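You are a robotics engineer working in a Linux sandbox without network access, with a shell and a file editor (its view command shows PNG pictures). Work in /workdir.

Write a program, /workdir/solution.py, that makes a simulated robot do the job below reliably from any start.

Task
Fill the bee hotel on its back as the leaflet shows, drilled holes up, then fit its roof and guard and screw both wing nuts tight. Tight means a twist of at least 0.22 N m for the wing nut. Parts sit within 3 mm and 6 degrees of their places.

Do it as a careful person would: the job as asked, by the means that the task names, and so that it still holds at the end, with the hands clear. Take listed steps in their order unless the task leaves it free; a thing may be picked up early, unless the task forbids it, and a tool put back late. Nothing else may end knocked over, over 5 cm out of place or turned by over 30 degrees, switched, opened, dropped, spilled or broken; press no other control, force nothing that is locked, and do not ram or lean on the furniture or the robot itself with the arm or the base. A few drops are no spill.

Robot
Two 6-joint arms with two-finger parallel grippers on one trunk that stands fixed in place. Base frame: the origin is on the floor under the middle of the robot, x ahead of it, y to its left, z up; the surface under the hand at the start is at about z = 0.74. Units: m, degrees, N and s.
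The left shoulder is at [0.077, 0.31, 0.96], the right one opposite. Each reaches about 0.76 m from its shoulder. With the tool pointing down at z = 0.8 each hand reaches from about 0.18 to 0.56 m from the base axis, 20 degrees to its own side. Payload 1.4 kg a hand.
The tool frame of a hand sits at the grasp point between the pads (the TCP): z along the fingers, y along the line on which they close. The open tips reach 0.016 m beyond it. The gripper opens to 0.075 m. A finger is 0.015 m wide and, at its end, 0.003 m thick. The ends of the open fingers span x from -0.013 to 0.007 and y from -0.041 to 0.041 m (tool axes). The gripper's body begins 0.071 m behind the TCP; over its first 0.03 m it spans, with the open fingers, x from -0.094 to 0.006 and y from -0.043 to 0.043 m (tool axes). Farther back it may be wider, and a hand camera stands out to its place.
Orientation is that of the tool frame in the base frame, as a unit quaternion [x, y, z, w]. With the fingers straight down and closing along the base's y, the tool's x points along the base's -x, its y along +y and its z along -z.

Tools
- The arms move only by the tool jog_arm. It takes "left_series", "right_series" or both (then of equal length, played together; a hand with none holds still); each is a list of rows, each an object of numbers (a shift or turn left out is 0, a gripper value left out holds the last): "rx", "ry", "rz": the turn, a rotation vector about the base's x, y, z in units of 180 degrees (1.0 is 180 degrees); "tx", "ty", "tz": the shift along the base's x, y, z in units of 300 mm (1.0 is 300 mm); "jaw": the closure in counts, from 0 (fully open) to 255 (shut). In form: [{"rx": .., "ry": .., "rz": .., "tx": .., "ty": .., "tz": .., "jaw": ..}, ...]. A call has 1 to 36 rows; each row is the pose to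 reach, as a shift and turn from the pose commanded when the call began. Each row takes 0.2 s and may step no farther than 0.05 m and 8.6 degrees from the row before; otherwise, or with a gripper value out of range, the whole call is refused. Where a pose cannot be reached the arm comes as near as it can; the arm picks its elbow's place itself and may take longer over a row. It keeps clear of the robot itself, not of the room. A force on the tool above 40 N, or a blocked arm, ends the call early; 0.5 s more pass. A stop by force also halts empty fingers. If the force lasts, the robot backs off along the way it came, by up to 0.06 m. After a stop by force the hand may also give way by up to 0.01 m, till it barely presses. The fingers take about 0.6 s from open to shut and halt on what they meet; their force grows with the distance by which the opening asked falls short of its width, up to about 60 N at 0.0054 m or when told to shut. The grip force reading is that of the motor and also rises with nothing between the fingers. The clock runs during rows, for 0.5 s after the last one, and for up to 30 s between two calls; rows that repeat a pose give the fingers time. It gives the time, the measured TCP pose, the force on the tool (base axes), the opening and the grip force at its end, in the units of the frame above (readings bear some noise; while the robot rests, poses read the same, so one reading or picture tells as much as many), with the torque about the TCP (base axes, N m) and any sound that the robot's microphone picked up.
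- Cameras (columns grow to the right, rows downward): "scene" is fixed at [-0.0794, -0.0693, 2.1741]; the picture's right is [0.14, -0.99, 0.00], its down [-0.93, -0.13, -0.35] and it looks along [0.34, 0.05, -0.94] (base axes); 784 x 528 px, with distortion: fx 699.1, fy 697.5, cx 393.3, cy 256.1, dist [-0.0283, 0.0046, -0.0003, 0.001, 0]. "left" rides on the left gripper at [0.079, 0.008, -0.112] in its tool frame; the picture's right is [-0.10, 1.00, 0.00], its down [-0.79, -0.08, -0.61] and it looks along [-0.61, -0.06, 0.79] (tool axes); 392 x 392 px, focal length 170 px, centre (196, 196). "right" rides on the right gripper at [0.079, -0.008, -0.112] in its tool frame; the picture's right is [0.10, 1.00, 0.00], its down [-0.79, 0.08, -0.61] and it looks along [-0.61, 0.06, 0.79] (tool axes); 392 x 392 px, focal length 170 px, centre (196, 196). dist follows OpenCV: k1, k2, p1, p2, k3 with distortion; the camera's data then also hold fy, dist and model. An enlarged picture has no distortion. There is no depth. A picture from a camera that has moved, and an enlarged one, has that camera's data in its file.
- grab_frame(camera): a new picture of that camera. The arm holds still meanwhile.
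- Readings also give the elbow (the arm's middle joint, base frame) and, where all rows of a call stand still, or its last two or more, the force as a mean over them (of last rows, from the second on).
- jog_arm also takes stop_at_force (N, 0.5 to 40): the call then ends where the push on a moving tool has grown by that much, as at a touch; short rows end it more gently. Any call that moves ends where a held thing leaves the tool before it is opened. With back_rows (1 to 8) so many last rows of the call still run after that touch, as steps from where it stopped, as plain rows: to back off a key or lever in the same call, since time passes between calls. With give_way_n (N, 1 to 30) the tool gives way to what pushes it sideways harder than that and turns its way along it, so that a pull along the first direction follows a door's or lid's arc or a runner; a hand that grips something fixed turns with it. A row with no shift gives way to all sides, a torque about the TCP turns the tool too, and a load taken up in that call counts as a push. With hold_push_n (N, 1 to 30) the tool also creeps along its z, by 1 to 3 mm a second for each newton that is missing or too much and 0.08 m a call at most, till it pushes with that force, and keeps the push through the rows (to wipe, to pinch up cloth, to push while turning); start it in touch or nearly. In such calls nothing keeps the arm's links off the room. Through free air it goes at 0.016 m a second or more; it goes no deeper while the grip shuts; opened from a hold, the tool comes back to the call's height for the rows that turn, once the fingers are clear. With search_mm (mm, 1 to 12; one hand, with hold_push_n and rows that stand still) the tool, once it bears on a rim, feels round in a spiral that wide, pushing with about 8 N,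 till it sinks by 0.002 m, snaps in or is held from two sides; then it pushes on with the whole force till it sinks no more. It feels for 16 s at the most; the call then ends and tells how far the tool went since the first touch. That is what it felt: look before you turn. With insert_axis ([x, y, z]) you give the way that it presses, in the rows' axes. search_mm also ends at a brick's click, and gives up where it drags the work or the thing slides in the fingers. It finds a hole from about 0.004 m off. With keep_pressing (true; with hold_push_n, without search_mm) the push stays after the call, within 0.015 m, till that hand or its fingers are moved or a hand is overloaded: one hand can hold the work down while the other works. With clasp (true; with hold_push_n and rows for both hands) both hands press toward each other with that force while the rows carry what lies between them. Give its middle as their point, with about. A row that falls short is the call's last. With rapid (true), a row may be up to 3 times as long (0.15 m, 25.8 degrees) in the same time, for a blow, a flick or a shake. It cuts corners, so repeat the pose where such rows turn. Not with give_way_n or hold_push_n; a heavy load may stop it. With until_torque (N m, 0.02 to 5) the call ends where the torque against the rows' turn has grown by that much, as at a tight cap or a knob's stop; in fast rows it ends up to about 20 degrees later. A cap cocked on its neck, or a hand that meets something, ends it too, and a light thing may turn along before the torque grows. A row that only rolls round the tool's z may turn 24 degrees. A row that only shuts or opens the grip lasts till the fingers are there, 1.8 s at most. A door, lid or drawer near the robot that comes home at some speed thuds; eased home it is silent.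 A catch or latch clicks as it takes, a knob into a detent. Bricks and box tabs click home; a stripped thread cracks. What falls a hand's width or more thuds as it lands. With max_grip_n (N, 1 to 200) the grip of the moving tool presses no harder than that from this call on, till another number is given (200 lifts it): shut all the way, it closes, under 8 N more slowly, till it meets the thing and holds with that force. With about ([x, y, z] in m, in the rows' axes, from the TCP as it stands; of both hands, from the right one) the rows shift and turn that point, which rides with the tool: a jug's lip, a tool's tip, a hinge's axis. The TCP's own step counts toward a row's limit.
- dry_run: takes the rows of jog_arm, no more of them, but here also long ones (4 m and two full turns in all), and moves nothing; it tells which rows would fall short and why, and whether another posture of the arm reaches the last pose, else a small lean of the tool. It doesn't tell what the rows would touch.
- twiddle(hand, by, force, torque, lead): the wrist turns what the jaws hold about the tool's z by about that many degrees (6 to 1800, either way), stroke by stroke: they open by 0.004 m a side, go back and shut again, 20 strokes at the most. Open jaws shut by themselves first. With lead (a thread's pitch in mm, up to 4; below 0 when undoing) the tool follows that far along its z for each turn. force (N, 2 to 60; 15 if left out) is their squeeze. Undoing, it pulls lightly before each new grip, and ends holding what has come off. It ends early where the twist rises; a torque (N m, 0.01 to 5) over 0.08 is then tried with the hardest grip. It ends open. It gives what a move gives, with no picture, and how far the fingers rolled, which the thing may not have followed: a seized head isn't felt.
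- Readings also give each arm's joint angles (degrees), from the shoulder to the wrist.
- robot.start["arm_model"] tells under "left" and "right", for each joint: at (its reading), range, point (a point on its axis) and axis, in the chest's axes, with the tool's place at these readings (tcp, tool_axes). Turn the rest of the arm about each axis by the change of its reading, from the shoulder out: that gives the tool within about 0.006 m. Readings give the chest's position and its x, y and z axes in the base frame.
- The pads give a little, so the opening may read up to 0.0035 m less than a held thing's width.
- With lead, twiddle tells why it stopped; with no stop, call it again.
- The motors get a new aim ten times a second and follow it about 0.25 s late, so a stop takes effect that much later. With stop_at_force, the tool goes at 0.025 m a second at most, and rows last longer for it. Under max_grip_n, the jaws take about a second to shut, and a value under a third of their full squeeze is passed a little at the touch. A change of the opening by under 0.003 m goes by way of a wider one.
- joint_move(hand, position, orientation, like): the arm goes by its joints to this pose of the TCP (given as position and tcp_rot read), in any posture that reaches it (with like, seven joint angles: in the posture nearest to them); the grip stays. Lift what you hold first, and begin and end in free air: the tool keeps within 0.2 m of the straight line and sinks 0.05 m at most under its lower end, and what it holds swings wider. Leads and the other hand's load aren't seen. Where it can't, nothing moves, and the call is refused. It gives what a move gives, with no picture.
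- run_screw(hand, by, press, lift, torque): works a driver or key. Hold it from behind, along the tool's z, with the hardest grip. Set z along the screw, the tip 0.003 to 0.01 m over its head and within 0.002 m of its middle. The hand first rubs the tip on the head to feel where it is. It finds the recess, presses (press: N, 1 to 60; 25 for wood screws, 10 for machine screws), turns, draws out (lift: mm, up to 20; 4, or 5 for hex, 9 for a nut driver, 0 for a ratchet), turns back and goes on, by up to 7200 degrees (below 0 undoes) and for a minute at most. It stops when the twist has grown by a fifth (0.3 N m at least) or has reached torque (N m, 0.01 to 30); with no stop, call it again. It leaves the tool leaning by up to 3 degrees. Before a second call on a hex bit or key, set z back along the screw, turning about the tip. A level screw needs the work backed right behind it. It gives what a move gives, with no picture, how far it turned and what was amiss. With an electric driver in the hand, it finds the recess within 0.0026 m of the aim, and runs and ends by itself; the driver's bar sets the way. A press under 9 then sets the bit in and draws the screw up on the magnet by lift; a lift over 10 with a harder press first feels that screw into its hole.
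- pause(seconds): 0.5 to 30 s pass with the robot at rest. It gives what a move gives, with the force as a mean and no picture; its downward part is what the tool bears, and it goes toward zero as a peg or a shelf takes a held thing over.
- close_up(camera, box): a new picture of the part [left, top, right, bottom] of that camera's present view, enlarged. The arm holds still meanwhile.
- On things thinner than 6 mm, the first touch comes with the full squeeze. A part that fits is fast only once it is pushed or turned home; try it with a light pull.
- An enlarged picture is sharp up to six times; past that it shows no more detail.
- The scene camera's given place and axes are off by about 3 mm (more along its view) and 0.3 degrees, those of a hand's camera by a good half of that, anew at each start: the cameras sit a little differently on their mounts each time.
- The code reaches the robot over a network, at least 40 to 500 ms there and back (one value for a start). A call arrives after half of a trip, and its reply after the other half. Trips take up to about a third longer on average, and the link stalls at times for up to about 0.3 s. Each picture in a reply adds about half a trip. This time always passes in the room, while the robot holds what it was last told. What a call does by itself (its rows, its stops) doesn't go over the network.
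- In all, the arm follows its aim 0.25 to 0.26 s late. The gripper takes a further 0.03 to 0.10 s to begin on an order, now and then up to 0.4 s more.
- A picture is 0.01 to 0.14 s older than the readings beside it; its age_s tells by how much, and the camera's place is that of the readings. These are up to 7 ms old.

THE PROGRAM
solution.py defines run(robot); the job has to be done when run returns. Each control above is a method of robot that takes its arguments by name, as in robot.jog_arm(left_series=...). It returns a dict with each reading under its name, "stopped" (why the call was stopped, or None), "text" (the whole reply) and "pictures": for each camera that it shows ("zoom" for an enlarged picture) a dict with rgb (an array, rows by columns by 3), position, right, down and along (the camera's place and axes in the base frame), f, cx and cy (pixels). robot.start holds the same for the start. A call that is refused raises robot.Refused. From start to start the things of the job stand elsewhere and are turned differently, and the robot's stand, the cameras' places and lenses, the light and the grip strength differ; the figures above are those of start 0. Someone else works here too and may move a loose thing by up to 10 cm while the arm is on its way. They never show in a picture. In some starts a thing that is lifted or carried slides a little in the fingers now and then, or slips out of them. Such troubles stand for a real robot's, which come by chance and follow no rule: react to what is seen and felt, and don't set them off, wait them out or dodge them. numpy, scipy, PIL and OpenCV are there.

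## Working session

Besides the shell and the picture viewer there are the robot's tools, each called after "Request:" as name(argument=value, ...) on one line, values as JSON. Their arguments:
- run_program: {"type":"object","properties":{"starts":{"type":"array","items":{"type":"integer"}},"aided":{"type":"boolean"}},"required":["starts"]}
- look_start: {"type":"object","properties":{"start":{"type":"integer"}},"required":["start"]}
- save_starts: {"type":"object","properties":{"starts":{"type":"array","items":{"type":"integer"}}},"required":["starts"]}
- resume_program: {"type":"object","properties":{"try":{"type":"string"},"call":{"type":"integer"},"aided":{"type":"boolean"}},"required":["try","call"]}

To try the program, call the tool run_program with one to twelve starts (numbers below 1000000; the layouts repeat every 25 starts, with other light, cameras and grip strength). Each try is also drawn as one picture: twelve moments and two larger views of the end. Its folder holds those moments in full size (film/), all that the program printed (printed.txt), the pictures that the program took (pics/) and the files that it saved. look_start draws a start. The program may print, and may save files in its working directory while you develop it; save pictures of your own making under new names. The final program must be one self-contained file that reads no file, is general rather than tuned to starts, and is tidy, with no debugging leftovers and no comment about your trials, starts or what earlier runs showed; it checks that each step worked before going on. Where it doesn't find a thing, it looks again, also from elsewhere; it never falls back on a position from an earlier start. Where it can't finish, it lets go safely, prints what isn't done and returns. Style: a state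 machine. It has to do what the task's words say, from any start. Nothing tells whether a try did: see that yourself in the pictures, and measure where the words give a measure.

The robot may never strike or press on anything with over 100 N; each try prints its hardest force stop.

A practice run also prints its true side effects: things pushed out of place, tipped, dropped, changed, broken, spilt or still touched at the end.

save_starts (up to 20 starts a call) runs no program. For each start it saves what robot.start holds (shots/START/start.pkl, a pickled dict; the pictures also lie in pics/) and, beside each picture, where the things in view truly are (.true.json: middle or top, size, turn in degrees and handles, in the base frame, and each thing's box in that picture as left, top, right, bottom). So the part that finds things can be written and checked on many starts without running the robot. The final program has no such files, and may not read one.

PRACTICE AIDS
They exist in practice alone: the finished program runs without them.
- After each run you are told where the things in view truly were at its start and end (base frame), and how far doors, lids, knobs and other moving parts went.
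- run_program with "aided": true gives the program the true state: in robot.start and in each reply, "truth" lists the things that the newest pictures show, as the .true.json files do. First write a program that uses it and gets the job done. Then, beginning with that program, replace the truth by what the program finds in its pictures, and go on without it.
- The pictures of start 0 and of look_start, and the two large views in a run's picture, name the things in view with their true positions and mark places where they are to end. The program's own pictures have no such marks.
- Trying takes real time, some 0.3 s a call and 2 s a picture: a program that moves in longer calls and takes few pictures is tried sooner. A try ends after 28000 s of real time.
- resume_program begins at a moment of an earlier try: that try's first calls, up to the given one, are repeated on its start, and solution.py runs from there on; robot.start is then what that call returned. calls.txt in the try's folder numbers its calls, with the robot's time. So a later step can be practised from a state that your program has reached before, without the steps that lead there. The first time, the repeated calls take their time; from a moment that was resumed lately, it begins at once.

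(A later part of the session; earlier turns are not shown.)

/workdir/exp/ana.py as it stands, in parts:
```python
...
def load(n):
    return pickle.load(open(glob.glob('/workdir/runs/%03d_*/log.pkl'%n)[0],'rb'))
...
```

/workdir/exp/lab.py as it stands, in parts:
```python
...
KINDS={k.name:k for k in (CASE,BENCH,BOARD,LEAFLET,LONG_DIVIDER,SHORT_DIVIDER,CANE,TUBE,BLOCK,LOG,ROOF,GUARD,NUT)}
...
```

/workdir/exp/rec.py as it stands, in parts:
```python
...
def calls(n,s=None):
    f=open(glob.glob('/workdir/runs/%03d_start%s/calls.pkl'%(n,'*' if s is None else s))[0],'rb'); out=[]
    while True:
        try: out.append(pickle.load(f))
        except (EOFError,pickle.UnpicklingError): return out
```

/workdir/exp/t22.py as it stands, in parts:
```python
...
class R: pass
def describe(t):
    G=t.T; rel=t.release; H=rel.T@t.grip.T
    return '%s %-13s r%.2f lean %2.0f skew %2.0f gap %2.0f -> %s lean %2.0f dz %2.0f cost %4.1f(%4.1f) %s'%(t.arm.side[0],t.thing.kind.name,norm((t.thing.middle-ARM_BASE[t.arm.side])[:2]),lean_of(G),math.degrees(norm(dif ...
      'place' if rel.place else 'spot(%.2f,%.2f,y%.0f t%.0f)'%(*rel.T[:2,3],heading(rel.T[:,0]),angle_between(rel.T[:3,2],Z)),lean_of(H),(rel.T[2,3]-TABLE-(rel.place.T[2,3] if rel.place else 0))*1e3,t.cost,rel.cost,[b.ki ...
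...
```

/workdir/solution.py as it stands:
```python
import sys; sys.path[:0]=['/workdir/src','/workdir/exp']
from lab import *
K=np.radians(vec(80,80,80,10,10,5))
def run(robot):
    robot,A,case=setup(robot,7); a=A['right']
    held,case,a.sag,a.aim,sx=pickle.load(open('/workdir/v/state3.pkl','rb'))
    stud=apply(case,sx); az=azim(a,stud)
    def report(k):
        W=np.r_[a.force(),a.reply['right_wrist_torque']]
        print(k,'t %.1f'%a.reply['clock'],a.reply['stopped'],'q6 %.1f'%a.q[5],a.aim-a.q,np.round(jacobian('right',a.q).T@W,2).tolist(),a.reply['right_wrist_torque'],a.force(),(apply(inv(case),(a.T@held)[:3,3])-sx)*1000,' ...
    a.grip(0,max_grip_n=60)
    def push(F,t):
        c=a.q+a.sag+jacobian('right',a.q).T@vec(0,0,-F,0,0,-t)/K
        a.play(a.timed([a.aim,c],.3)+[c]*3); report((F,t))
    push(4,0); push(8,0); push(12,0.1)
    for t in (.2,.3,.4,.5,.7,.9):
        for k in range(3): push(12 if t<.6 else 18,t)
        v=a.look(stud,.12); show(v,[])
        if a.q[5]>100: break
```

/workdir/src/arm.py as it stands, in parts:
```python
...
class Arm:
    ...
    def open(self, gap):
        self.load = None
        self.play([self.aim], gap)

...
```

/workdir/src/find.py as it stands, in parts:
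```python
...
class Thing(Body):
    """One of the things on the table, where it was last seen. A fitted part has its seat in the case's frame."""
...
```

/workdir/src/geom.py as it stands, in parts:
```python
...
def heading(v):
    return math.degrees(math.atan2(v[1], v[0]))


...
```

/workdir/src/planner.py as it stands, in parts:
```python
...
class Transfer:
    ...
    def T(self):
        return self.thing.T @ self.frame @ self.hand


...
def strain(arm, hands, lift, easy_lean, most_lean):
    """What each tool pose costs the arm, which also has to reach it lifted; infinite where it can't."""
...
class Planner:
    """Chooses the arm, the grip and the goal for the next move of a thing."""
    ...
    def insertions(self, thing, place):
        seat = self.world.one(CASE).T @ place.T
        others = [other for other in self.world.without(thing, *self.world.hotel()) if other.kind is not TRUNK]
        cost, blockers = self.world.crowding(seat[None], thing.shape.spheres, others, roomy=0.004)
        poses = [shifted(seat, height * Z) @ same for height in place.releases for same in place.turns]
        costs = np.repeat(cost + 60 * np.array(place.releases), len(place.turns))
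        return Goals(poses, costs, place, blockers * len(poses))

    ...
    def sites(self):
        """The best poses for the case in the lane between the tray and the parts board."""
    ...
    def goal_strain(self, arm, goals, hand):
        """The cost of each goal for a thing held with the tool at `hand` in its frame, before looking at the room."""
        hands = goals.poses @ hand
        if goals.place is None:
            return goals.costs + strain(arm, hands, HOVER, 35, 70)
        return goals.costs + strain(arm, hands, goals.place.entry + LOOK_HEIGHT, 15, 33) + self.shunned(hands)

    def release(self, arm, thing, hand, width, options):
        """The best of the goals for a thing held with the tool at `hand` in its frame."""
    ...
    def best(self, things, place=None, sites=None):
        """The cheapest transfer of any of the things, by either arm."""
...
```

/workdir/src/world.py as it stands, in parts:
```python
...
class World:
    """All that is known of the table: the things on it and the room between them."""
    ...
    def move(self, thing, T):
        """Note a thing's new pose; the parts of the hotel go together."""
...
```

```bash
cd /workdir/src; cat world.py planner.py
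```

```text
from find import *
from arm import *

TOUCHING, ROOMY, FAR_OFF = 0.002, 0.012, 0.03
BLOCKER_COST = 15.0
UNSEEN_TOP = TABLE + 0.078
PROBE = 0.008


def placed(T, spheres):
    return np.column_stack([apply(T, spheres[:, :3]), spheres[:, 3]])


def gaps(poses, spheres, bodies, most=FAR_OFF):
    """For each pose of the spheres, their least distance to each body, up to `most`."""
    centres = carried(poses, spheres[:, :3]).reshape(-1, 3)
    radii = np.tile(spheres[:, 3], len(poses))
    low, high, reach = centres.min(0), centres.max(0), most + spheres[:, 3].max()
    found = np.full((len(poses), len(bodies)), most)
    for k, body in enumerate(bodies):
        if norm(body.middle - body.middle.clip(low, high)) < body.shape.radius + reach:
            local = body.local(centres)
            near = np.flatnonzero((np.abs(local - body.shape.middle) - body.shape.half).max(1) < radii + most)
            for part in np.array_split(near, len(near) // 8000 + 1) if len(near) else ():
                np.minimum.at(found[:, k], part // len(spheres), body.shape.distance(local[part]) - radii[part])
    return found


def lowest(poses, spheres):
    return (carried(poses, spheres[:, :3])[..., 2] - spheres[:, 3]).min(-1)


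class World:
    """All that is known of the table: the things on it and the room between them."""

    def __init__(self):
        self.things = [Thing(TRUNK, np.eye(4))]
        self.reserved = []

    def one(self, kind):
        return next((thing for thing in self.things if thing.kind is kind), None)

    def loose(self, kind):
        return [thing for thing in self.things if thing.kind is kind and thing.seat is None]

    def hotel(self):
        """The case and the parts fitted to it."""
        return [thing for thing in self.things if thing.kind is CASE or thing.seat is not None]

    def without(self, *things):
        return [thing for thing in self.things if thing not in things]

    def solids(self, *but):
        """The things that can hide others."""
        return [thing for thing in self.without(*but) if thing.kind not in (TRUNK, BENCH, BOARD)]

    def move(self, thing, T):
        """Note a thing's new pose; the parts of the hotel go together."""
        case = self.one(CASE)
        if thing.seat is not None:
            thing, T = case, T @ inv(thing.seat)
        thing.T = T
        for part in self.things:
            if part.seat is not None:
                part.T = case.T @ part.seat

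    def crowding(self, poses, spheres, others, target=None, roomy=ROOMY):
        """What it costs to be at each pose among the others, and which loose ones would first have to go.

        The table, the tray and the thing to be gripped may be approached very closely."""
        room = np.column_stack([gaps(poses, spheres, others, roomy), lowest(poses, spheres) - TABLE])
        room += TOUCHING * np.array([other.kind in GROUND or other is target for other in others] + [True])
        stays = np.array([other.kind in (*FIXED, CASE) or other.seat is not None or other is target for other in others] + [True])
        blocked = room < TOUCHING
        cost = excess(-room.clip(TOUCHING), -roomy, 0.45 * roomy).sum(1) + BLOCKER_COST * blocked.sum(1)
        cost[(blocked & stays).any(1)] = np.inf
        return cost, [[others[k] for k in np.flatnonzero(row)] for row in blocked[:, :-1]]

    def spots(self, arm, thing, radius, count=6):
        """Level, free places in easy reach of the arm where a thing of this radius can be set down, with their costs."""
        x, y = np.meshgrid(np.arange(0.2, 0.56, 0.012), np.arange(-0.72, 0.72, 0.012))
        points = np.stack([x.ravel(), y.ravel(), np.full(x.size, TABLE)], 1)
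        away = np.linalg.norm((points - ARM_BASE[arm.side])[:, :2], axis=1)
        x, y, _ = self.one(BENCH).local(points).T
        keep = (np.abs(away - 0.37) < 0.13) & (np.minimum(x - TABLE_FRONT, np.minimum(TABLE_LEFT - y, y - TABLE_RIGHT)) > radius + 0.03)
        points, cost = points[keep], excess(np.abs(away[keep] - 0.37), 0.03, 0.05)
        ground = [other for other in self.things if other.kind in GROUND]
        for slab in ground:
            points[(np.abs(slab.local(points)[:, :2]) < np.subtract(TRAY_HALF, radius + PROBE)).all(1), 2] = TRAY
        steps = np.linspace(-radius, radius, round(radius / PROBE) + 2)
        disc = np.array([(a, b, PROBE + 0.001, PROBE) for a in steps for b in steps if math.hypot(a, b) < radius + PROBE])
        poses = shifted(np.eye(4), points)
        cost[gaps(poses, disc, ground, 0.001).min(1) < 0] = np.inf
        others = [other for other in self.solids(thing) if other.seat is None] + self.reserved
        room = gaps(poses, vec(0, 0, 0.01, radius)[None], others, 0.07).min(1)
        cost += np.where(room > 0.015, excess(-room, -0.07, 0.025), np.inf)
        found = []
        while len(found) < count and np.isfinite(cost).any():
            best = np.argmin(cost)
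            found.append((points[best], cost[best]))
            cost[np.linalg.norm(points - points[best], axis=1) < 0.045] = np.inf
        return found

    def route(self, arm, goal, gap=None):
        """Corners of a way for the arm to these joint angles: up, across above everything, and down."""
        spheres, others, level = arm.spheres(max(arm.gap, gap or 0)), self.things, UNSEEN_TOP
        if arm.load is not None:
            spheres = np.vstack([spheres, placed(arm.load.T, arm.load.thing.shape.spheres)])
            others = self.without(arm.load.thing)
            if arm.load.thing.kind is CASE:
                others, level = self.without(*self.hotel()), TABLE + 0.03
        middle = arm.station(0.33, -MIRROR[arm.side] * heading(arm.tool((arm.q + goal) / 2)[:3, 3] - ARM_BASE[arm.side]), 20, 1.12)
        for height in level + np.arange(0.008, 0.16, 0.015):
            up, down = rise(arm, arm.q, spheres, height), rise(arm, goal, spheres, height)[::-1]
            for detour in ([], [middle]):
                poses = np.array([arm.tool(q) for q in joint_steps([up[-1], *detour, down[0]])])
                room = gaps(poses, spheres, others)
                needed = [min(0.018, room[0, k] - 0.002, room[-1, k] - 0.002) if other.kind in (TRUNK, LEAFLET) else 0.018
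                          for k, other in enumerate(others)]
                if lowest(poses, spheres).min() > level and (room > needed).all():
                    return up[1:] + detour + down
        raise Setback("there is no free way for the arm")


def rise(arm, q, spheres, height):
    """Joint angles from q straight up till the spheres are above the height; the hand leans out where it has to."""
    corners, T = [q], arm.tool(q)
    across = cross(unit((T[:3, 3] - ARM_BASE[arm.side]) * (1, 1, 0)), Z)
    while lowest(T, spheres) < height - 0.001:
        T = shifted(T, min(0.025, height - lowest(T, spheres)) * Z)
        poses = np.array([turned(T, turn(across, lean), T[:3, 3]) for lean in range(0, 25, 3)])
        reached = np.flatnonzero(joint_margin(arm.joints(poses)) > 1.5)
        if not len(reached):
            break
        T = poses[reached[0]]
        corners.append(arm.joints(T))
    return corners
from world import *

HOVER, LOOK_HEIGHT = 0.04, 0.011
SPARE_GAPS, RELEASE_GAP = (0.022, 0.011), 0.009
REGRIP_COST = 9.0
COMPARTMENTS = [(a * 0.055, b * 0.045, 0) for a in (-1, 1) for b in (-1, 1)]


class Goals:
    """Poses at which a thing may be let go, with what each costs and the things that lie in its way."""

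    def __init__(self, poses, costs, place=None, blockers=None):
        self.poses, self.costs, self.place = np.array(poses).reshape(-1, 4, 4), np.array(costs, float), place
        self.blockers = blockers or [[]] * len(self.costs)


class Transfer:
    """One pick and one release. `frame` is the thing's own frame turned by a symmetry, `hand` the tool's pose in it."""

    def __init__(self, arm, thing, grip, frame, hand, gap, release):
        self.arm, self.thing, self.grip, self.frame, self.hand, self.gap = arm, thing, grip, frame, hand, gap
        self.release, self.cost, self.blockers = release, release.cost, list(release.blockers)

    @property
    def T(self):
        return self.thing.T @ self.frame @ self.hand


class Release:
    """Where a held thing is to be let go: in its place, or on the table when that is None."""

    def __init__(self, cost=np.inf, T=None, place=None, gap=None, blockers=()):
        self.cost, self.T, self.place, self.gap, self.blockers = cost, T, place, gap, blockers


def way_out(hands):
    """The direction in which open fingers leave a thing: upward, along their pads."""
    closing = hands[..., :3, 1]
    up = Z - closing * closing[..., 2:]
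    return up / np.linalg.norm(up, axis=-1, keepdims=True).clip(1e-6)


def lean_of(hands):
    return np.degrees(np.arccos(np.clip(-hands[..., 2, 2], -1, 1)))


def strain(arm, hands, lift, easy_lean, most_lean):
    """What each tool pose costs the arm, which also has to reach it lifted; infinite where it can't."""
    cost, lean = np.full(hands.shape[:-2], np.inf), lean_of(hands)
    keep = lean < most_lean
    q = arm.joints(hands[keep])
    margin = np.minimum(joint_margin(q), joint_margin(arm.joints(shifted(hands[keep], lift * Z))))
    cost[keep] = np.where(margin > 2.5, excess(-margin, -14, 7) + (q[:, 5] / 150) ** 2 + (lean[keep] / easy_lean) ** 2, np.inf)
    return cost


def cheapest(costs, count):
    order = np.argsort(costs, axis=None)[:count]
    return order[np.isfinite(costs.ravel()[order])]


class Planner:
    """Chooses the arm, the grip and the goal for the next move of a thing."""

    def __init__(self, world, arms):
        self.world, self.arms, self.failures = world, arms, []

    def shun(self, hand):
        """Make poses like this one, at which a step has failed, dearer."""
        self.failures.append(hand)

    def shunned(self, hands):
        cost = np.zeros(hands.shape[:-2])
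        for failed in self.failures:
            near = np.linalg.norm(hands[..., :3, 3] - failed[:3, 3], axis=-1) < 0.025
            cost += 2.0 * near * ((hands[..., :3, :3] * failed[:3, :3]).sum((-1, -2)) > 2.85)
        return cost

    def insertions(self, thing, place):
        seat = self.world.one(CASE).T @ place.T
        others = [other for other in self.world.without(thing, *self.world.hotel()) if other.kind is not TRUNK]
        cost, blockers = self.world.crowding(seat[None], thing.shape.spheres, others, roomy=0.004)
        poses = [shifted(seat, height * Z) @ same for height in place.releases for same in place.turns]
        costs = np.repeat(cost + 60 * np.array(place.releases), len(place.turns))
        return Goals(poses, costs, place, blockers * len(poses))

    def rests(self, arm, thing):
        """Ways to set a thing down: upright, or if need be lying with its top toward the arm."""
        kind, poses, costs = thing.kind, [], []
        tilts = (0, -12, 12, -22, 22) if kind is NUT else (0,)
        standing = [(turn(X, tilt), range(0, 360, 15), REGRIP_COST + abs(tilt) / 15) for tilt in tilts]
        lying = [(R @ same, None, 2.5 * REGRIP_COST) for R, _, _ in kind.postures[1:] for same in (UPRIGHT, turn(Z, 180))]
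        for postures in (standing, lying):
            radius = max((np.linalg.norm(((kind.shape.corners - kind.shape.middle) @ R.T)[:, :2], axis=1).max()
                          for R, _, _ in postures), default=0)
            for spot, spot_cost in self.world.spots(arm, thing, radius) if postures else ():
                for R, yaws, cost in postures:
                    facing = heading(ARM_BASE[arm.side] - spot) - heading(R[:, 2])
                    for yaw in yaws or facing + np.arange(-45, 46, 15):
                        poses.append(kind.resting(turn(Z, yaw) @ R, *spot))
                        costs.append(cost + spot_cost)
        return Goals(poses, costs)

    def site_costs(self, poses):
        """How well the case would stand at each pose for the rest of the job, and what lies in its way there."""
        def farthest(side, points):
            return np.linalg.norm(carried(poses, points)[..., :2] - ARM_BASE[side][:2], axis=-1).max(-1)

        world = self.world
        cost = excess(farthest("left", COMPARTMENTS), 0.46, 0.04) + excess(farthest("right", COMPARTMENTS), 0.48, 0.06)
        cost += excess(farthest("right", [(0, 0.125, 0)]), 0.47, 0.04)
        for stud in (vec(STUD_X, 0, 0), vec(-STUD_X, 0, 0)):
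            cost += excess(np.minimum(*(farthest(side, [stud]) for side in ARM_BASE)), 0.43, 0.015)
        feet = CASE.shape.spheres[CASE.shape.spheres[:, 2] < 0.02] + (0, 0, 0.001, 0)
        eaves = placed(ROOF_PLACE.T, ROOF.shape.spheres[ROOF.shape.spheres[:, 2] < 0.02])
        for spheres, inset, scale in ((feet, 0.025, 0.012), (eaves, 0.005, 0.02)):
            front = carried(inv(world.one(BENCH).T) @ poses, spheres[:, :3])[..., 0].min(-1)
            cost += excess(TABLE_FRONT - front, -inset, scale)
        others = world.without(*world.hotel())
        large = [other for other in others if other.kind in (*GROUND, LEAFLET, ROOF, GUARD)]
        small = [other for other in others if other not in large and other.kind is not TRUNK]
        blockers = [[] for _ in poses]
        for part in np.array_split(cheapest(cost, 900), 9):
            if len(part):
                room = gaps(poses[part], np.vstack([feet, eaves]), large).min(1)
                cost[part] += np.where(room > 0.004, excess(-room, -0.02, 0.009), np.inf)
                room = gaps(poses[part], feet, small, 0.05)
                cost[part] += np.where(room < 0.015, 6.0, excess(-room, -0.05, 0.025)).sum(1)
                for k, row in zip(part, room < 0.015):
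                    blockers[k] = [small[j] for j in np.flatnonzero(row)] or None
        cost[[row == [] for row in blockers]] = np.inf
        return cost, [row or [] for row in blockers]

    def sites(self):
        """The best poses for the case in the lane between the tray and the parts board."""
        case, bench = self.world.one(CASE), self.world.one(BENCH)
        places = [apply(bench.T, (x, y, 0))[:2] for x in np.arange(-0.11, 0.03, 0.015) for y in np.arange(-0.345, -0.23, 0.015)]
        turns = np.array([turn(Z, heading(bench.T[:, 0]) + yaw) for yaw in range(0, 360, 30)])
        poses = np.array([pose(R, (*place, TABLE)) for R in turns for place in places])
        cost, blockers = self.site_costs(poses)
        best = cheapest(cost + (1 - poses[:, :3, 0] @ case.T[:3, 0]), 60)
        return Goals(poses[best], cost[best], None, [blockers[k] for k in best])

    def goal_strain(self, arm, goals, hand):
        """The cost of each goal for a thing held with the tool at `hand` in its frame, before looking at the room."""
        hands = goals.poses @ hand
        if goals.place is None:
            return goals.costs + strain(arm, hands, HOVER, 35, 70)
        return goals.costs + strain(arm, hands, goals.place.entry + LOOK_HEIGHT, 15, 33) + self.shunned(hands)

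    def release(self, arm, thing, hand, width, options):
        """The best of the goals for a thing held with the tool at `hand` in its frame."""
        best = Release()
        others = self.world.without(*self.world.hotel()) if thing.kind is CASE else self.world.without(thing)
        for goals in options:
            costs = self.goal_strain(arm, goals, hand)
            chosen = cheapest(costs, 100)
            if len(chosen) and costs[chosen[0]] < best.cost:
                gap = min(width + (RELEASE_GAP if goals.place else SPARE_GAPS[0]), FULL_GAP)
                crowding, blockers = self.world.crowding(goals.poses[chosen] @ hand, arm.spheres(gap), others,
                                                         roomy=0.005 if goals.place else ROOMY)
                k = np.argmin(costs[chosen] + crowding)
                if costs[chosen[k]] + crowding[k] < best.cost:
                    best = Release(costs[chosen[k]] + crowding[k], goals.poses[chosen[k]], goals.place, gap,
                                   goals.blockers[chosen[k]] + blockers[k])
        return best

    def transfer(self, arm, thing, options, limit):
        """The cheapest pick and release by this arm, if there is one under the limit."""
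        kind, best = thing.kind, None
        hands = thing.T @ kind.symmetries[:, None] @ np.array([grip.skewed for grip in kind.grips])[:, None]
        picks = strain(arm, hands, 0.03, 35, 80) + (SKEWS / 9) ** 2 + (SKEWS != 0) + self.shunned(hands)
        picks += np.array([grip.cost for grip in kind.grips])[:, None, None]
        bounds = picks.min((1, 2))
        for k in np.flatnonzero(bounds < limit):
            bounds[k] += min(self.goal_strain(arm, goals, kind.grips[k].T).min(initial=np.inf) for goals in options)
        for k in np.argsort(bounds):
            if bounds[k] >= limit:
                break
            grip, chosen = kind.grips[k], cheapest(picks[k], 60)
            release = self.release(arm, thing, grip.T, grip.width, options)
            for gap in sorted({min(grip.width + spare, FULL_GAP) for spare in SPARE_GAPS}, reverse=True):
                if release.cost + picks[k].min() >= limit:
                    break
                crowding, blockers = self.world.crowding(hands[k].reshape(-1, 4, 4)[chosen], arm.spheres(gap), self.world.things, thing)
                costs = picks[k].ravel()[chosen] + crowding + release.cost
                j = np.argmin(costs)
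                if costs[j] < limit:
                    same, skew = divmod(chosen[j], len(SKEWS))
                    best = Transfer(arm, thing, grip, kind.symmetries[same], grip.skewed[skew], gap, release)
                    best.cost = limit = costs[j]
                    best.blockers += blockers[j]
        return best

    def options(self, arm, thing, place, sites):
        """The goals for a thing: its place, if that is due, and spots on the table; for the case, its sites."""
        if thing.kind is CASE:
            return [sites]
        return ([self.insertions(thing, place)] if place else []) + [self.rests(arm, thing)]

    def best(self, things, place=None, sites=None):
        """The cheapest transfer of any of the things, by either arm."""
        best = None
        pairs = [(norm((thing.middle - ARM_BASE[arm.side])[:2]), thing, arm) for thing in things for arm in self.arms]
        pairs = sorted((entry for entry in pairs if entry[0] < 0.79), key=lambda entry: abs(entry[0] - 0.35))
        for direct in (True, False) if place else (False,):
            for _, thing, arm in pairs:
                limit = best.cost if best else 200.0
                if direct or limit > REGRIP_COST + 2:
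                    options = [self.insertions(thing, place)] if direct else self.options(arm, thing, None, sites)
                    best = self.transfer(arm, thing, options, limit) or best
        return best
```

```bash
cd /workdir; cat exp/t22.py exp/t23.py exp/rec.py exp/dev.py; cat runs/015_start7/solution.py 2>/dev/null || ls runs/015_start7
```

```text
# offline planner run-through on the found layouts
from dev import *
from planner import *
from lab import KINDS
import time
class R: pass
def describe(t):
    G=t.T; rel=t.release; H=rel.T@t.grip.T
    return '%s %-13s r%.2f lean %2.0f skew %2.0f gap %2.0f -> %s lean %2.0f dz %2.0f cost %4.1f(%4.1f) %s'%(t.arm.side[0],t.thing.kind.name,norm((t.thing.middle-ARM_BASE[t.arm.side])[:2]),lean_of(G),math.degrees(norm(difference(t.hand,t.grip.T)[3:])),t.gap*1e3,
      'place' if rel.place else 'spot(%.2f,%.2f,y%.0f t%.0f)'%(*rel.T[:2,3],heading(rel.T[:,0]),angle_between(rel.T[:3,2],Z)),lean_of(H),(rel.T[2,3]-TABLE-(rel.place.T[2,3] if rel.place else 0))*1e3,t.cost,rel.cost,[b.kind.name for b in t.blockers])
if __name__=='__main__':
  for s in map(int,sys.argv[1:]):
    r=R(); r.start=calls(15,s)[0][2]; arms=[Arm(r,h) for h in ARM_BASE]
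    W=World(); W.things+=[Thing(KINDS[n],T,q) for n,T,q in pickle.load(open('/workdir/v/found_%d.pkl'%s,'rb'))]
    tr=truth(s)
    for t in tr:
        k=KINDS.get(t['name'])
        if k in (CANE,TUBE,BLOCK,LOG,LONG_DIVIDER) and not any(norm((x.middle-t['centre'])[:2])<.015 for x in W.loose(k)):
            for x in W.loose(k):
                if not any(norm((x.middle-u['centre'])[:2])<.015 for u in tr): W.things.remove(x)
            W.things.append(Thing(k,k.resting(turn(Z,t['yaw']),*t['centre'][:2],t['centre'][2]-.029)))
    P=Planner(W,arms); places=list(PLACES); print('==',s); moved=False
    for step in range(30):
        if not places: break
        t0=time.time(); case=W.one(CASE); place=places[0]
        if not moved:
            sites=P.sites(); t=P.best([case],None,sites)
            print('   here %.1f best %.1f'%(P.site_costs(case.T[None])[0][0],sites.costs.min(initial=99)))
            if t: W.reserved=[Body(CASE.shape,t.release.T),Body(ROOF.shape,t.release.T@ROOF_PLACE.T)]
        else: t=P.best(W.loose(place.kind),place)
        if t and t.blockers: print('   blocked:',describe(t)); t=P.best(t.blockers[:1])
        if t is None:
            print('   NONE',place.kind.name,len(W.loose(place.kind))); places.pop(0); moved=True; continue
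        if not t.release.place or t.cost>8 or len(sys.argv)==2: print('  ',describe(t),'%.1fs'%(time.time()-t0))
        if t.release.place:
            T=t.release.T.copy(); T[2,3]-=(T@pose(None,t.thing.shape.middle))[2,3]-(case.T@place.T@pose(None,t.thing.shape.middle))[2,3]
            t.thing.T=T; t.thing.seat=inv(case.T)@T; places.pop(0)
        else:
            T=t.release.T
            if t.thing.kind is NUT and T[2,2]>.8: T=NUT.resting(turn(Z,heading(T[:,0])),*T[:2,3],TABLE)
            W.move(t.thing,T); moved|=t.thing is case
from t22 import *
import collections
def why(s,kind,idx=0):
    r=R(); r.start=calls(15,s)[0][2]; arms=[Arm(r,h) for h in ARM_BASE]
    W=World(); W.things+=[Thing(KINDS[n],T,q) for n,T,q in pickle.load(open('/workdir/v/found_%d.pkl'%s,'rb'))]
    P=Planner(W,arms)
    for th in W.loose(kind):
      print(s,kind.name,np.round(th.middle,3),'yaw %.0f tilt %.0f'%(heading(th.T[:,0]),angle_between(th.T[:3,2],Z)),'q%.2f'%th.quality)
      for arm in arms:
        hands=th.T@kind.symmetries[:,None]@np.array([g.skewed for g in kind.grips])[:,None]
        c=strain(arm,hands,.03,35,80); ok=np.isfinite(c)
        if not ok.any(): continue
        H=hands[ok]; gi=np.nonzero(ok)[0]; out=collections.Counter(); good=[]
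        for h,g,cc in zip(H,gi,c[ok]):
            sp=arm.spheres(min(kind.grips[g].width+.022,.075)); room=np.r_[gaps(h[None],sp,W.things)[0],lowest(h,sp)-TABLE]
            bad=tuple(sorted(set((W.things[k].kind.name if k<len(W.things) else 'table') for k in np.flatnonzero(room<0)))); out[bad]+=1
            if not bad: good.append((round(cc,1),int(lean_of(h)),int(lean_of(kind.grips[g].T))))
        print('  ',arm.side,dict(out.most_common(6)),sorted(good)[:8])
for a in sys.argv[1:]:
    s,k=a.split(':'); why(int(s),globals()[k])
import sys; sys.path[:0]=['/workdir/src','/workdir/exp']
import pickle, time, glob
class Rec:
    def __init__(s,robot):
        s.robot=robot; s.start=robot.start; s.Refused=robot.Refused; s.f=open('calls.pkl','wb'); s.n=0; s.note('start',robot.start)
    def note(s,tag,data=None):
        pickle.dump(('note',tag,data),s.f); s.f.flush()
    def __getattr__(s,name):
        fn=getattr(s.robot,name)
        def call(**kw):
            r=fn(**kw); s.n+=1; pickle.dump((name,kw,r),s.f); s.f.flush(); return r
        return call
def calls(n,s=None):
    f=open(glob.glob('/workdir/runs/%03d_start%s/calls.pkl'%(n,'*' if s is None else s))[0],'rb'); out=[]
    while True:
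        try: out.append(pickle.load(f))
        except (EOFError,pickle.UnpicklingError): return out
import sys; sys.path[:0]=['/workdir/src','/workdir/exp']
from ana import *
from fit import *
from cam import View
def rawview(e,corr=np.eye(4),full=None):
    h=e['cam']; return View(e['pic'],corr@camera_pose(e['pic']),Body(hand_shape(round(e['r'][h+'_finger_gap']*1000)),corr@rT(e['r'],h)))
def draw(v,bodies,scale=2,others=(),col=(0,255,255)):
    im=cv2.resize(v.rgb,None,fx=scale,fy=scale,interpolation=cv2.INTER_CUBIC)
    for b in bodies:
        P,_,_=visible_edges(v,b,[o for o in others if o is not b])
        for u in v.project(apply(b.T,P)): cv2.circle(im,(int((u[0]+.5)*scale*16-8),int((u[1]+.5)*scale*16-8)),14,col,-1,cv2.LINE_AA,4)
    return im
def mm(d): return np.round(d*np.repeat([1000,57.3],3),1)
from rec import calls
def survey(s):
    D,case=pickle.load(open('/workdir/v/survey_%d.pkl'%s,'rb')); V=[]; wood={}
    for h,box,pic,T,tool in (D[4],D[36]): wood[h]=View(pic,T,Body(hand_shape(75),tool)).wood
    for h,box,pic,T,tool in D:
        v=View(pic,T,Body(hand_shape(75),tool),wood[h]); v.side=h; v.box=box; V.append(v)
    return V,case
import sys; sys.path[:0]=['/workdir/src','/workdir/exp']
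from rec import *
from calib import *
from t7 import find_case,S
def cam_at(h,r,az,lean,z,roll=0):
    R=tool_axes(az*-MIRROR[h],lean,roll); a=math.radians(az*-MIRROR[h]); c=ARM_BASE[h]+r*vec(math.cos(a),math.sin(a),0); c[2]=z
    return pose(R,c-R@vec(.079,0,-.113))
VIEWS=[(15,-25,-60,.27),(35,-20,45,.3),(10,0,0,.26),(40,0,0,.32),(35,20,-45,.3),(15,25,60,.27)]
SURVEY=[(.27,-55,-5,1.09),(.32,-35,5,1.08),(.36,-40,25,1.06),(.36,-12,25,1.06),(.36,15,25,1.06),(.32,15,5,1.08),(.26,35,-5,1.09),(.24,-5,-5,1.09)]
def run(robot):
    robot=Rec(robot); A={h:Arm(robot,h) for h in ARM_BASE}; sight=[]; case=None
    park={h:a.joints(cam_at(h,.22,60,0,1.12)) for h,a in A.items()}
    for h,a in A.items(): a.jump(park[h])
    for h,a in A.items():
        a.travel([a.joints(cam_at(h,.32,-35,5,1.08))],rest=5)
        v=a.look(); f=find_case(v)[0][0]; G=f.T
        for k,(lean,side,roll,d) in enumerate(VIEWS):
            q=viewpoint(a,G[:3,3]+.05*Z,d,lean,side,roll)
            if q is None: continue
            ok=a.travel([q],rest=6); v=a.look(G[:3,3]+.05*Z,.3)
            f=find_case(v)[0][0]; f=fit_edges([v],S,f.T,spread(.02,.02,5,5),.002)
            robot.note('calib',(h,a.q.copy(),a.camera,v.T,f.T,f.quality,f.seen,f.information,ok))
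            if f.quality>.6: sight.append(Sighting(a,v,f))
        a.travel([park[h]],rest=0)
    case,res=calibrate(list(A.values()),sight); robot.note('result',(case,res,{h:(a.offsets,a.mount) for h,a in A.items()}))
    for h,a in A.items():
        for s in SURVEY:
            a.travel([a.joints(cam_at(h,*s))],rest=5)
            for box in (None,[0,0,196,196],[98,0,294,196],[196,0,392,196]):
                v=a.look() if box is None else a.crop(box); robot.note('survey',(h,box,v.T,a.T))
        a.travel([park[h]],rest=0)
```

```bash
cd /workdir; export OMP_NUM_THREADS=1; cat > exp/t24.py <<'E'
from t22 import *
for s in map(int,sys.argv[1:]):
    r=R(); r.start=calls(15,s)[0][2]; arms=[Arm(r,h) for h in ARM_BASE]
    W=World(); W.things+=[Thing(KINDS[n],T,q) for n,T,q in pickle.load(open('/workdir/v/found_%d.pkl'%s,'rb'))]
    P=Planner(W,arms); case=W.one(CASE); sites=P.sites(); t=P.best([case],None,sites); print(s,describe(t)); W.move(case,t.release.T)
    roof=W.one(ROOF); print(' roof',np.round(roof.T[:3,3],3),heading(roof.T[:,0]),roof.quality)
    W.things=[x for x in W.things if x.kind not in (CANE,TUBE,BLOCK,LOG)]
    g=P.insertions(roof,ROOF_PLACE); print(' goals',g.costs,[b.kind.name for b in g.blockers[0]])
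    for arm in arms:
        c=np.array([P.goal_strain(arm,g,gr.T)[0] for gr in ROOF.grips]); rel=[P.release(arm,roof,gr.T,gr.width,[g]).cost for gr in ROOF.grips]
        hands=roof.T@np.array([gr.skewed for gr in ROOF.grips]); pk=strain(arm,hands,.03,35,80).min(1)
        print(' ',arm.side,np.isfinite(c).sum(),np.isfinite(rel).sum(),np.isfinite(pk).sum(),np.isfinite(pk+rel).sum())
    t=P.best([roof],ROOF_PLACE); print(' ',t and describe(t))
E
python exp/t24.py 26 52 30 36 0
```

```text
26 l case          r0.48 lean  0 skew  0 gap 38 -> spot(0.37,0.03,y60 t0) lean  0 dz  0 cost  1.7( 1.1) []
 roof [ 0.6 -0.3  0.7] 154.7440266840612 0.8867319609654353
 goals [0.] []
  left 56 51 0 0
  right 22 20 32 0
  None
52 l case          r0.49 lean  0 skew  0 gap 38 -> spot(0.41,0.04,y60 t0) lean  0 dz  0 cost 10.3( 9.7) ['nesting tube']
 roof [ 0.5 -0.4  0.7] 165.3072265917259 0.9227251914494924
 goals [0.] []
  left 56 56 0 0
  right 19 19 33 0
  None
30 r case          r0.44 lean  0 skew  0 gap 38 -> spot(0.39,0.00,y-120 t0) lean  0 dz  0 cost  3.2( 2.8) []
 roof [ 0.6 -0.3  0.7] -39.03508681452476 0.49748150129919105
 goals [0.] []
  left 4 4 0 0
  right 19 19 33 0
  None
36 r case          r0.41 lean  0 skew  0 gap 38 -> spot(0.36,-0.03,y-90 t0) lean  0 dz  0 cost  3.5( 3.1) []
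 roof [ 0.6 -0.4  0.7] 77.37123912865263 0.7378443669828666
 goals [0.] []
  left 7 7 0 0
  right 9 9 67 0
  None
0 r case          r0.51 lean  0 skew  0 gap 38 -> spot(0.36,-0.08,y-180 t0) lean  0 dz  0 cost 15.3(14.4) ['nesting tube']
 roof [ 0.5 -0.3  0.7] -85.14860310721488 0.7833137146366405
 goals [0.] []
  left 3 3 0 0
  right 42 42 78 32
  r roof          r0.51 lean 10 skew  0 gap 31 -> place lean 10 dz -0 cost  3.5( 0.5) []
```

```bash
cd /workdir; cat solution.py; ls runs | tail -8; cat exp/lab.py; grep -n "KINDS" exp/*.py | head -3
```

```text
import sys; sys.path[:0]=['/workdir/src','/workdir/exp']
from lab import *
K=np.radians(vec(80,80,80,10,10,5))
def run(robot):
    robot,A,case=setup(robot,7); a=A['right']
    held,case,a.sag,a.aim,sx=pickle.load(open('/workdir/v/state3.pkl','rb'))
    stud=apply(case,sx); az=azim(a,stud)
    def report(k):
        W=np.r_[a.force(),a.reply['right_wrist_torque']]
        print(k,'t %.1f'%a.reply['clock'],a.reply['stopped'],'q6 %.1f'%a.q[5],a.aim-a.q,np.round(jacobian('right',a.q).T@W,2).tolist(),a.reply['right_wrist_torque'],a.force(),(apply(inv(case),(a.T@held)[:3,3])-sx)*1000,'%.1f'%angle_between(a.T[:3,2],-Z),a.gap,[l for l in a.reply['text'].split('\n') if 'sound' in l or 'crack' in l or 'hear' in l])
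    a.grip(0,max_grip_n=60)
    def push(F,t):
        c=a.q+a.sag+jacobian('right',a.q).T@vec(0,0,-F,0,0,-t)/K
        a.play(a.timed([a.aim,c],.3)+[c]*3); report((F,t))
    push(4,0); push(8,0); push(12,0.1)
    for t in (.2,.3,.4,.5,.7,.9):
        for k in range(3): push(12 if t<.6 else 18,t)
        v=a.look(stud,.12); show(v,[])
        if a.q[5]>100: break
018_start7
019_start7
020_start7
021_start7
022_start7
023_start7
024_start7
025_start7
from dev import *
from rec import Rec
from calib import *
np.set_printoptions(precision=1,suppress=True)
SHAKE=vec(.6,1,-1,1,.7,.7); FADE=(1.2,-1,.8,-.65,.5,-.4,.3,-.2,0)
class Lab(Arm):
    def __init__(s,robot,side,cal):
        s.robot,s.side=robot,side; s.offsets,s.shift,s.mount,s.camera,s.lens=cal; s.q=s.wood=None
        s.read(robot.start); s.sag=np.zeros(6); s.aim=s.q.copy()
    def settle(s,T,tol=.001,tries=3,rest=3):
        q=s.joints(T)
        for _ in range(tries):
            c=q+s.sag; s.play(s.timed([s.aim,c])+[c+a*SHAKE for a in FADE]+[c]*rest); s.sag=c-s.q
            if norm((s.T-T)[:3,3])<tol: break
        return mm(difference(s.T,T))
    def line(s,A,B,speed):
        d=difference(B,A); n=max(2,int(max(norm(d[:3]),norm(d[3:])*.15)/speed/ROW_TIME+.999))
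        return [s.joints(between(A,B,k/n)) for k in range(n+1)]
    def glide(s,A,B,speed=.03,rest=0,band=1,**o):
        L=np.array(s.line(A,B,speed)); d=L[-1]-L[0]; lead=band*FRICTION_BAND*np.clip(d/.4,-1,1)
        P=list(L[1:]+s.sag+lead); P=s.timed([s.aim,P[0]])[:-1]+P; ok=s.play(P+([P[-1]]*3+[L[-1]+s.sag]*rest if rest else []),**o); return ok
    def play(s,path,gap=None,**o):
        for q in path: assert joint_margin(q)>-2,q
        ok=Arm.play(s,path,gap,**o)
        if any('out of reach' in k for k in s.reply): raise Setback([l for l in s.reply['text'].split('\n') if 'out of reach' in l])
        return ok
    def best(s,Ts): return max(Ts,key=lambda T:joint_margin(s.joints(T)))
    def grip(s,gap,n=1,**o): return s.play([s.aim]*n,gap=gap,**o)
    def go(s,*Ts,**o): return s.travel([s.joints(T)+s.sag for T in Ts],**o)
    def force(s): return np.array(s.reply.get(s.side+'_mean force',s.reply[s.side+'_ft_force']))
    def resync(s): s.jump(s.q+s.sag)
def setup(robot,s):
    robot=Rec(robot); cal,case,_=pickle.load(open('/workdir/v/cal_%d.pkl'%s,'rb')); A={h:Lab(robot,h,cal[h]) for h in ARM_BASE}
    V,_=survey(s); A['left'].wood=V[0].wood; A['right'].wood=V[-1].wood
    return robot,A,case
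def grip_at(p,az,lean=0,roll=0): return pose(tool_axes(az,lean,roll),p)
def azim(a,p): return heading(p-ARM_BASE[a.side])
PICS=[]
def show(v,bodies,name=None,cols=3):
    PICS.append(draw(v,bodies,1.3,bodies)); sheet(PICS[-12:],cols,'/workdir/v/a.png')
def survey_fit(s,kind,T,**k):
    from find import best_views
    V,case=survey(s); vs=best_views([v for v in V if v.box],Body(kind.shape,T),[],4)
    return fit_edges(vs,kind.shape,T,spread(.005,.001,.3,k.get('spin',3)),.005,slack=.0008)
def look_held(a,shape,held,case,point,size,others=(),loose=1):
    v=a.look(point,size); G=a.T@held
    c=fit_edges([v],CASE.shape,case,spread(.003,.002,.5,1),.003,[Body(shape,G)]+list(others))
    f=fit_edges([v],shape,G,spread((.003*loose,.0007),.002*loose,(.4,2*loose),.4 ,a.T[:3,:3]),.003*loose,[c])
    show(v,[c,f]); return f,c
from find import *
KINDS={k.name:k for k in (CASE,BENCH,BOARD,LEAFLET,LONG_DIVIDER,SHORT_DIVIDER,CANE,TUBE,BLOCK,LOG,ROOF,GUARD,NUT)}
def found(s): return [Thing(KINDS[n],T,q) for n,T,q in pickle.load(open('/workdir/v/found_%d.pkl'%s,'rb'))]
def show(v,bodies,name=None,cols=3):
    PICS.append(draw(v,bodies,.9,bodies)); sheet(PICS[-9:],cols,'/workdir/v/a.png')
def pick(a,th,G,gap,force=30,h=.05,size=.2,lift=.1):
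    up=shifted(G,h*Z); a.go(shifted(G,(h+.05)*Z),gap=gap,rest=0); a.settle(up,.002,2)
    v=a.look(th.middle,size); f=fit_edges([v],th.shape,th.T,spread(.005,.001,1,5),.002,start=sweep(v,th,[],.01)); show(v,[f]); print('refit',mm(difference(f.T,th.T)),'%.2f'%f.quality)
    G=f.T@inv(th.T)@G; a.glide(up,G,.05,rest=1); T0=a.T
    a.grip(0,max_grip_n=force); print('at grip',mm(difference(T0,G)),'gap',a.gap,mm(difference(a.T,G)))
    held=inv(a.T)@f.T; a.glide(G,shifted(G,lift*Z),.08); return held
def look_held(a,shape,held,case,point,size,others=(),loose=1):
    v=a.look(point,size); G=a.T@held
    c=fit_edges([v],CASE.shape,case,spread(.003,.002,.5,1),.003,[Body(shape,G)]+list(others))
    f=fit_edges([v],shape,G,spread((.002*loose,.002),.0015*loose,(1,2*loose),1*loose,a.T[:3,:3],a.T[:3,3]-G[:3,3]),.003*loose,[c])
    show(v,[c,f]); return f,c
exp/lab.py:51:KINDS={k.name:k for k in (CASE,BENCH,BOARD,LEAFLET,LONG_DIVIDER,SHORT_DIVIDER,CANE,TUBE,BLOCK,LOG,ROOF,GUARD,NUT)}
exp/lab.py:52:def found(s): return [Thing(KINDS[n],T,q) for n,T,q in pickle.load(open('/workdir/v/found_%d.pkl'%s,'rb'))]
exp/t22.py:4:from lab import KINDS
```

```bash
cd /workdir; cat runs/023_start7/solution.py; echo ------; cat runs/020_start7/solution.py | tail -32; cat runs/023_start7/printed.txt | cut -c1-250 | tail -8
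```

```text
import sys; sys.path[:0]=['/workdir/src','/workdir/exp']
from lab import *
def run(robot):
    robot,A,case=setup(robot,7); a=A['right']
    held,case,a.sag,a.aim,sx=pickle.load(open('/workdir/v/state2.pkl','rb'))
    stud=apply(case,sx); az=azim(a,stud); guard=Body(GUARD.shape,case@pose(None,RIM*Z))
    z=(a.T@held)[2,3]-stud[2]
    at=lambda roll,z:pose(tool_axes(az,0,-roll)@held[:3,:3],stud+z*Z)@inv(held)
    def roll(r0,r1,z,step,**o):
        n=int(abs(r1-r0)/step+.99); L=np.array([a.joints(at(r,z)) for r in np.linspace(r0,r1,n+1)]); 
        P=L[1:]+a.sag+FRICTION_BAND*np.clip(np.diff(L,axis=0)/.2,-1,1); return a.play(list(P),**o)
    def report(k):
        print(k,'t %.1f'%a.reply['clock'],a.reply['stopped'],'q6 %.1f lag %.1f'%(a.q[5],a.aim[5]-a.q[5]),a.reply['right_wrist_torque'],a.force(),(apply(inv(case),(a.T@held)[:3,3])-sx)*1000,a.gap)
    roll(0,90,z-.003,7.5,until_torque=.15); report('first')
    for k in range(12):
        a.grip(.046); roll(90,-90,z+.001,20,rapid=True); a.play([a.aim]*2)
        v=a.look(stud,.07); G=a.T@held; f=fit_edges([v],NUT.shape,pose(G[:3,:3],stud+z*Z),spread(.001,.004,1,8),.002)
        if k%2==0: show(v,[f])
        print('   nut',(f.T[:3,3]-stud)*1000,'%.2f'%f.quality,mm(difference(f.T,G))[5])
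        a.grip(0,max_grip_n=20); ok=roll(-90,90,z-.003,7.5,until_torque=.15); report(k); z-=.0005
        if not ok: break
    print(a.reply['text'])
    pickle.dump((held,case,a.sag,a.aim,sx),open('/workdir/v/state3.pkl','wb'))
------
import sys; sys.path[:0]=['/workdir/src','/workdir/exp']
from lab import *
def run(robot):
    robot,A,case=setup(robot,7); a=A['right']; W=found(7)
    held,case,a.sag,a.aim,F=pickle.load(open('/workdir/v/state.pkl','rb'))
    a.grip(.03); T=a.T; a.glide(T,shifted(T,.06*Z),.08)
    guard=Body(GUARD.shape,case@pose(None,RIM*Z))
    th=[t for t in W if t.kind is NUT][0]
    G=a.best([th.T@pose(tool_axes(az,0),vec(0,0,.003+.016)) for az in (0,180)])
    held0=held=pick(a,th,G,.035,size=.09,lift=.115,h=.035)
    stud=min((apply(case,vec(k*STUD_X,0,STUD_TOP)) for k in (-1,1)),key=lambda p:p[1]); sx=apply(inv(case),stud)
    R=tool_axes(azim(a,stud),0,0)
    goal=lambda z:pose(R@held[:3,:3],apply(case,sx+z*Z))
    a.go(goal(.03)@inv(held),rest=0)
    for k in range(2):
        print('settle',a.settle(goal(.008)@inv(held),.0007,2))
        v=a.look(stud,.22); c=fit_edges([v],GUARD.shape,case@pose(None,RIM*Z),spread(.003,.002,.5,1),.003); show(v,[c])
        print('guard',mm(difference(c.T,case@pose(None,RIM*Z))),c.quality)
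        f,c2=look_held(a,NUT.shape,held0,c.T@pose(None,-RIM*Z),stud+.005*Z,.07,[guard]); held=inv(a.T)@f.T; case=c.T@pose(None,-RIM*Z)
        print('rel',(apply(inv(case),f.T[:3,3])-sx)*1000,'%.2f'%(f.quality),mm(difference(held,held0)))
    T0=a.T
    for z in (-.002,-.015):
        T1=goal(z)@inv(held); a.glide(T0,T1,.015,rest=1); T0=T1
        f,c=look_held(a,NUT.shape,held,case,stud,.07,[guard])
        print(z,'rel',(apply(inv(case),f.T[:3,3])-sx)*1000,'arm',(apply(inv(case),(a.T@held)[:3,3])-sx)*1000,a.force())
    pickle.dump((held,case,a.sag,a.aim,sx),open('/workdir/v/state2.pkl','wb'))
    r=robot.twiddle(hand='right',by=720,force=15,torque=.3,lead=1.0); a.read(r); print('\n'.join(l for l in r['text'].split('\n') if not l.startswith(('left','chest'))))
    print((apply(inv(case),(a.T@held)[:3,3])-sx)*1000); show(a.look(stud,.07),[])
right_finger_gap: 0.0136
right_grasp_force: 16.4
right_joint angles: [31.6, 30.7, 0.0, 97.5, 47.5, 91.7, 35.2]
right_elbow: [0.1921, -0.2167, 1.1853]
right joints allow a turn about the tool's z of: [80.0, -160.0]
chest position: [-0.0, -0.0, 0.9598]
chest axes: [[1.0, 0.0, 0.0], [0.0, 1.0, 0.0], [0.0, 0.0, 1.0]]
stopped in row 19 (right hand): the torque grew by the amount asked; the commanded pose is now the measured one
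```

```bash
cd /workdir; cat exp/t15.py; sed -n 1,30p exp/t7.py; cat exp/ana.py | head -50
```

```text
from dev import *
from find import *
import time
for s in map(int,sys.argv[1:]):
    V,case=survey(s); W=[v for v in V if v.box]; F=Finder(W); known=[Thing(CASE,case)]; t0=time.time(); line=[]
    for k in (BENCH,LEAFLET,BOARD,GUARD,ROOF):
        f=F.sole(k,known,8 if k is ROOF else 4); known.append(f); line.append('%s %.2f'%(k.name[-5:],f.quality))
    line.append(str(np.round(known[1].local(known[3].T[:3,3])[:2]*1000)))
    found=F.small({k:k.count for k in (LONG_DIVIDER,SHORT_DIVIDER,LOG,BLOCK,TUBE,CANE,NUT)},known)
    pickle.dump([(t.kind.name,t.T,t.quality) for t in known+found],open('/workdir/v/found_%d.pkl'%s,'wb'))
    print(s,*line,'min q %.2f'%min(f.quality for f in found),len(found),'%.0fs'%(time.time()-t0))
    for t in truth(s):
        fs=[f for f in found if f.kind.name==t['name']]
        if t['name'] in ('hotel case',): continue
        if not fs: print('   none',t['name'],t['centre'],t['tilt']); continue
        f=min(fs,key=lambda f:norm(f.middle-t['centre'])); e=(f.middle-t['centre'])*1000; tl=min(angle_between(f.T[:3,2],Z),angle_between(f.T[:3,2],-Z))
        if norm(e)>6 or abs(tl-min(t['tilt'],180-t['tilt']))>5: print('   ',t['name'],t['centre'],t['tilt'],np.round(e),'%.0f q%.2f'%(tl,f.quality))
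from dev import *
from plan import *
import time
S=case_shape(); P,Tn=top_outline(S,RIM)
def find_case(v):
    p=Plan([v],0.812,(0.2,-0.3),(0.75,0.3),0.003)
    red=np.clip((p.chroma[...,0]-0.5*p.chroma[...,1]-0.02)/0.06,0,1)
    p.edges=cv2.GaussianBlur(p.edges,(0,0),0.7)
    yaws=np.arange(0,180,6); sc=np.array([p.outline_score(P@turn(Z,a).T,Tn@turn(Z,a).T)+0.5*p.mean_over(red,patch(.08,.07,.004)@turn(Z,a).T) for a in yaws])
    fs=[]
    for val,ij in peaks(sc.max(0),3,3):
        a=yaws[sc[:,ij[0],ij[1]].argmax()]
        for k in range(4):
            G=pose(turn(Z,a+90*k),p.place(ij)-RIM*Z); f=fit_edges([v],S,G,spread(.02,.012,3,5),.008); f=fit_edges([v],S,G,spread(.02,.012,3,5),.004,start=f.T); fs.append(f)
    fs.sort(key=lambda f:-f.quality); return fs,red
if __name__=='__main__':
  ims=[]
  for s in STARTS[:12]:
    t=[t for t in truth(s) if t['name']=='hotel case'][0]; R=turn(Z,t['yaw']); W=pose(R,vec(*t['centre'][:2],.74)-R@vec(0,.0045,0))
    zs=[e for e in loads(12,s) if e['kind']=='pic']
    for k in (1,8):
        t0=time.time(); v=rawview(zs[k]); fs,red=find_case(v); f=fs[0]
        other=[g.quality for g in fs if abs(difference(g.T,f.T)[5])>1]
        print(s,k,'%.2f %.2f seen %.2f'%(f.quality,max(other),f.seen),mm(difference(f.T,W)),'%.2f'%(time.time()-t0))
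        ims.append((red[::-1,::-1]*255).astype(np.uint8))
  sheet(ims,8,scale=.7)
import sys; sys.path.insert(0,'/workdir/src'); sys.path.insert(0,'/workdir/exp')
from drv import *
import glob
from PIL import Image
np.set_printoptions(precision=4,suppress=True,linewidth=200)
def load(n):
    return pickle.load(open(glob.glob('/workdir/runs/%03d_*/log.pkl'%n)[0],'rb'))
def sheet(ims,cols,path='/workdir/v/a.png',scale=1,labels=None):
    ims=[cv2.resize(np.ascontiguousarray(i),None,fx=scale,fy=scale,interpolation=cv2.INTER_CUBIC if scale>1 else cv2.INTER_AREA) if scale!=1 else np.array(i) for i in ims]
    h=max(i.shape[0] for i in ims); w=max(i.shape[1] for i in ims); rows=(len(ims)+cols-1)//cols
    W=np.zeros((rows*h,cols*w,3),np.uint8)
    for k,i in enumerate(ims):
        if i.ndim==2: i=np.repeat(i[...,None],3,2)
        i=np.ascontiguousarray(i)
        cv2.putText(i,str(labels[k] if labels else k),(3,14),0,0.5,(0,255,255),1)
        W[(k//cols)*h:(k//cols)*h+i.shape[0],(k%cols)*w:(k%cols)*w+i.shape[1]]=i
    Image.fromarray(W).save(path)
def rT(r,h): return pose(quat_matrix(r[h+'_tcp_rot']),r[h+'_position'])
def rq(r,h): return np.array(r[h+'_joint angles'])[[0,1,3,4,5,6]]
import json
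STARTS=[0,26,52,78,4,30,56,7,33,59,10,36]
def loads(n,s): return pickle.load(open('/workdir/runs/%03d_start%d/log.pkl'%(n,s),'rb'))
def truth(s):
    out={}
    for f in glob.glob('/workdir/shots/%d/pics/*.true.json'%(s%25)):
        for t in json.load(open(f))['things']: out[(t['name'],tuple(t['centre']))]=t
    return list(out.values())
```

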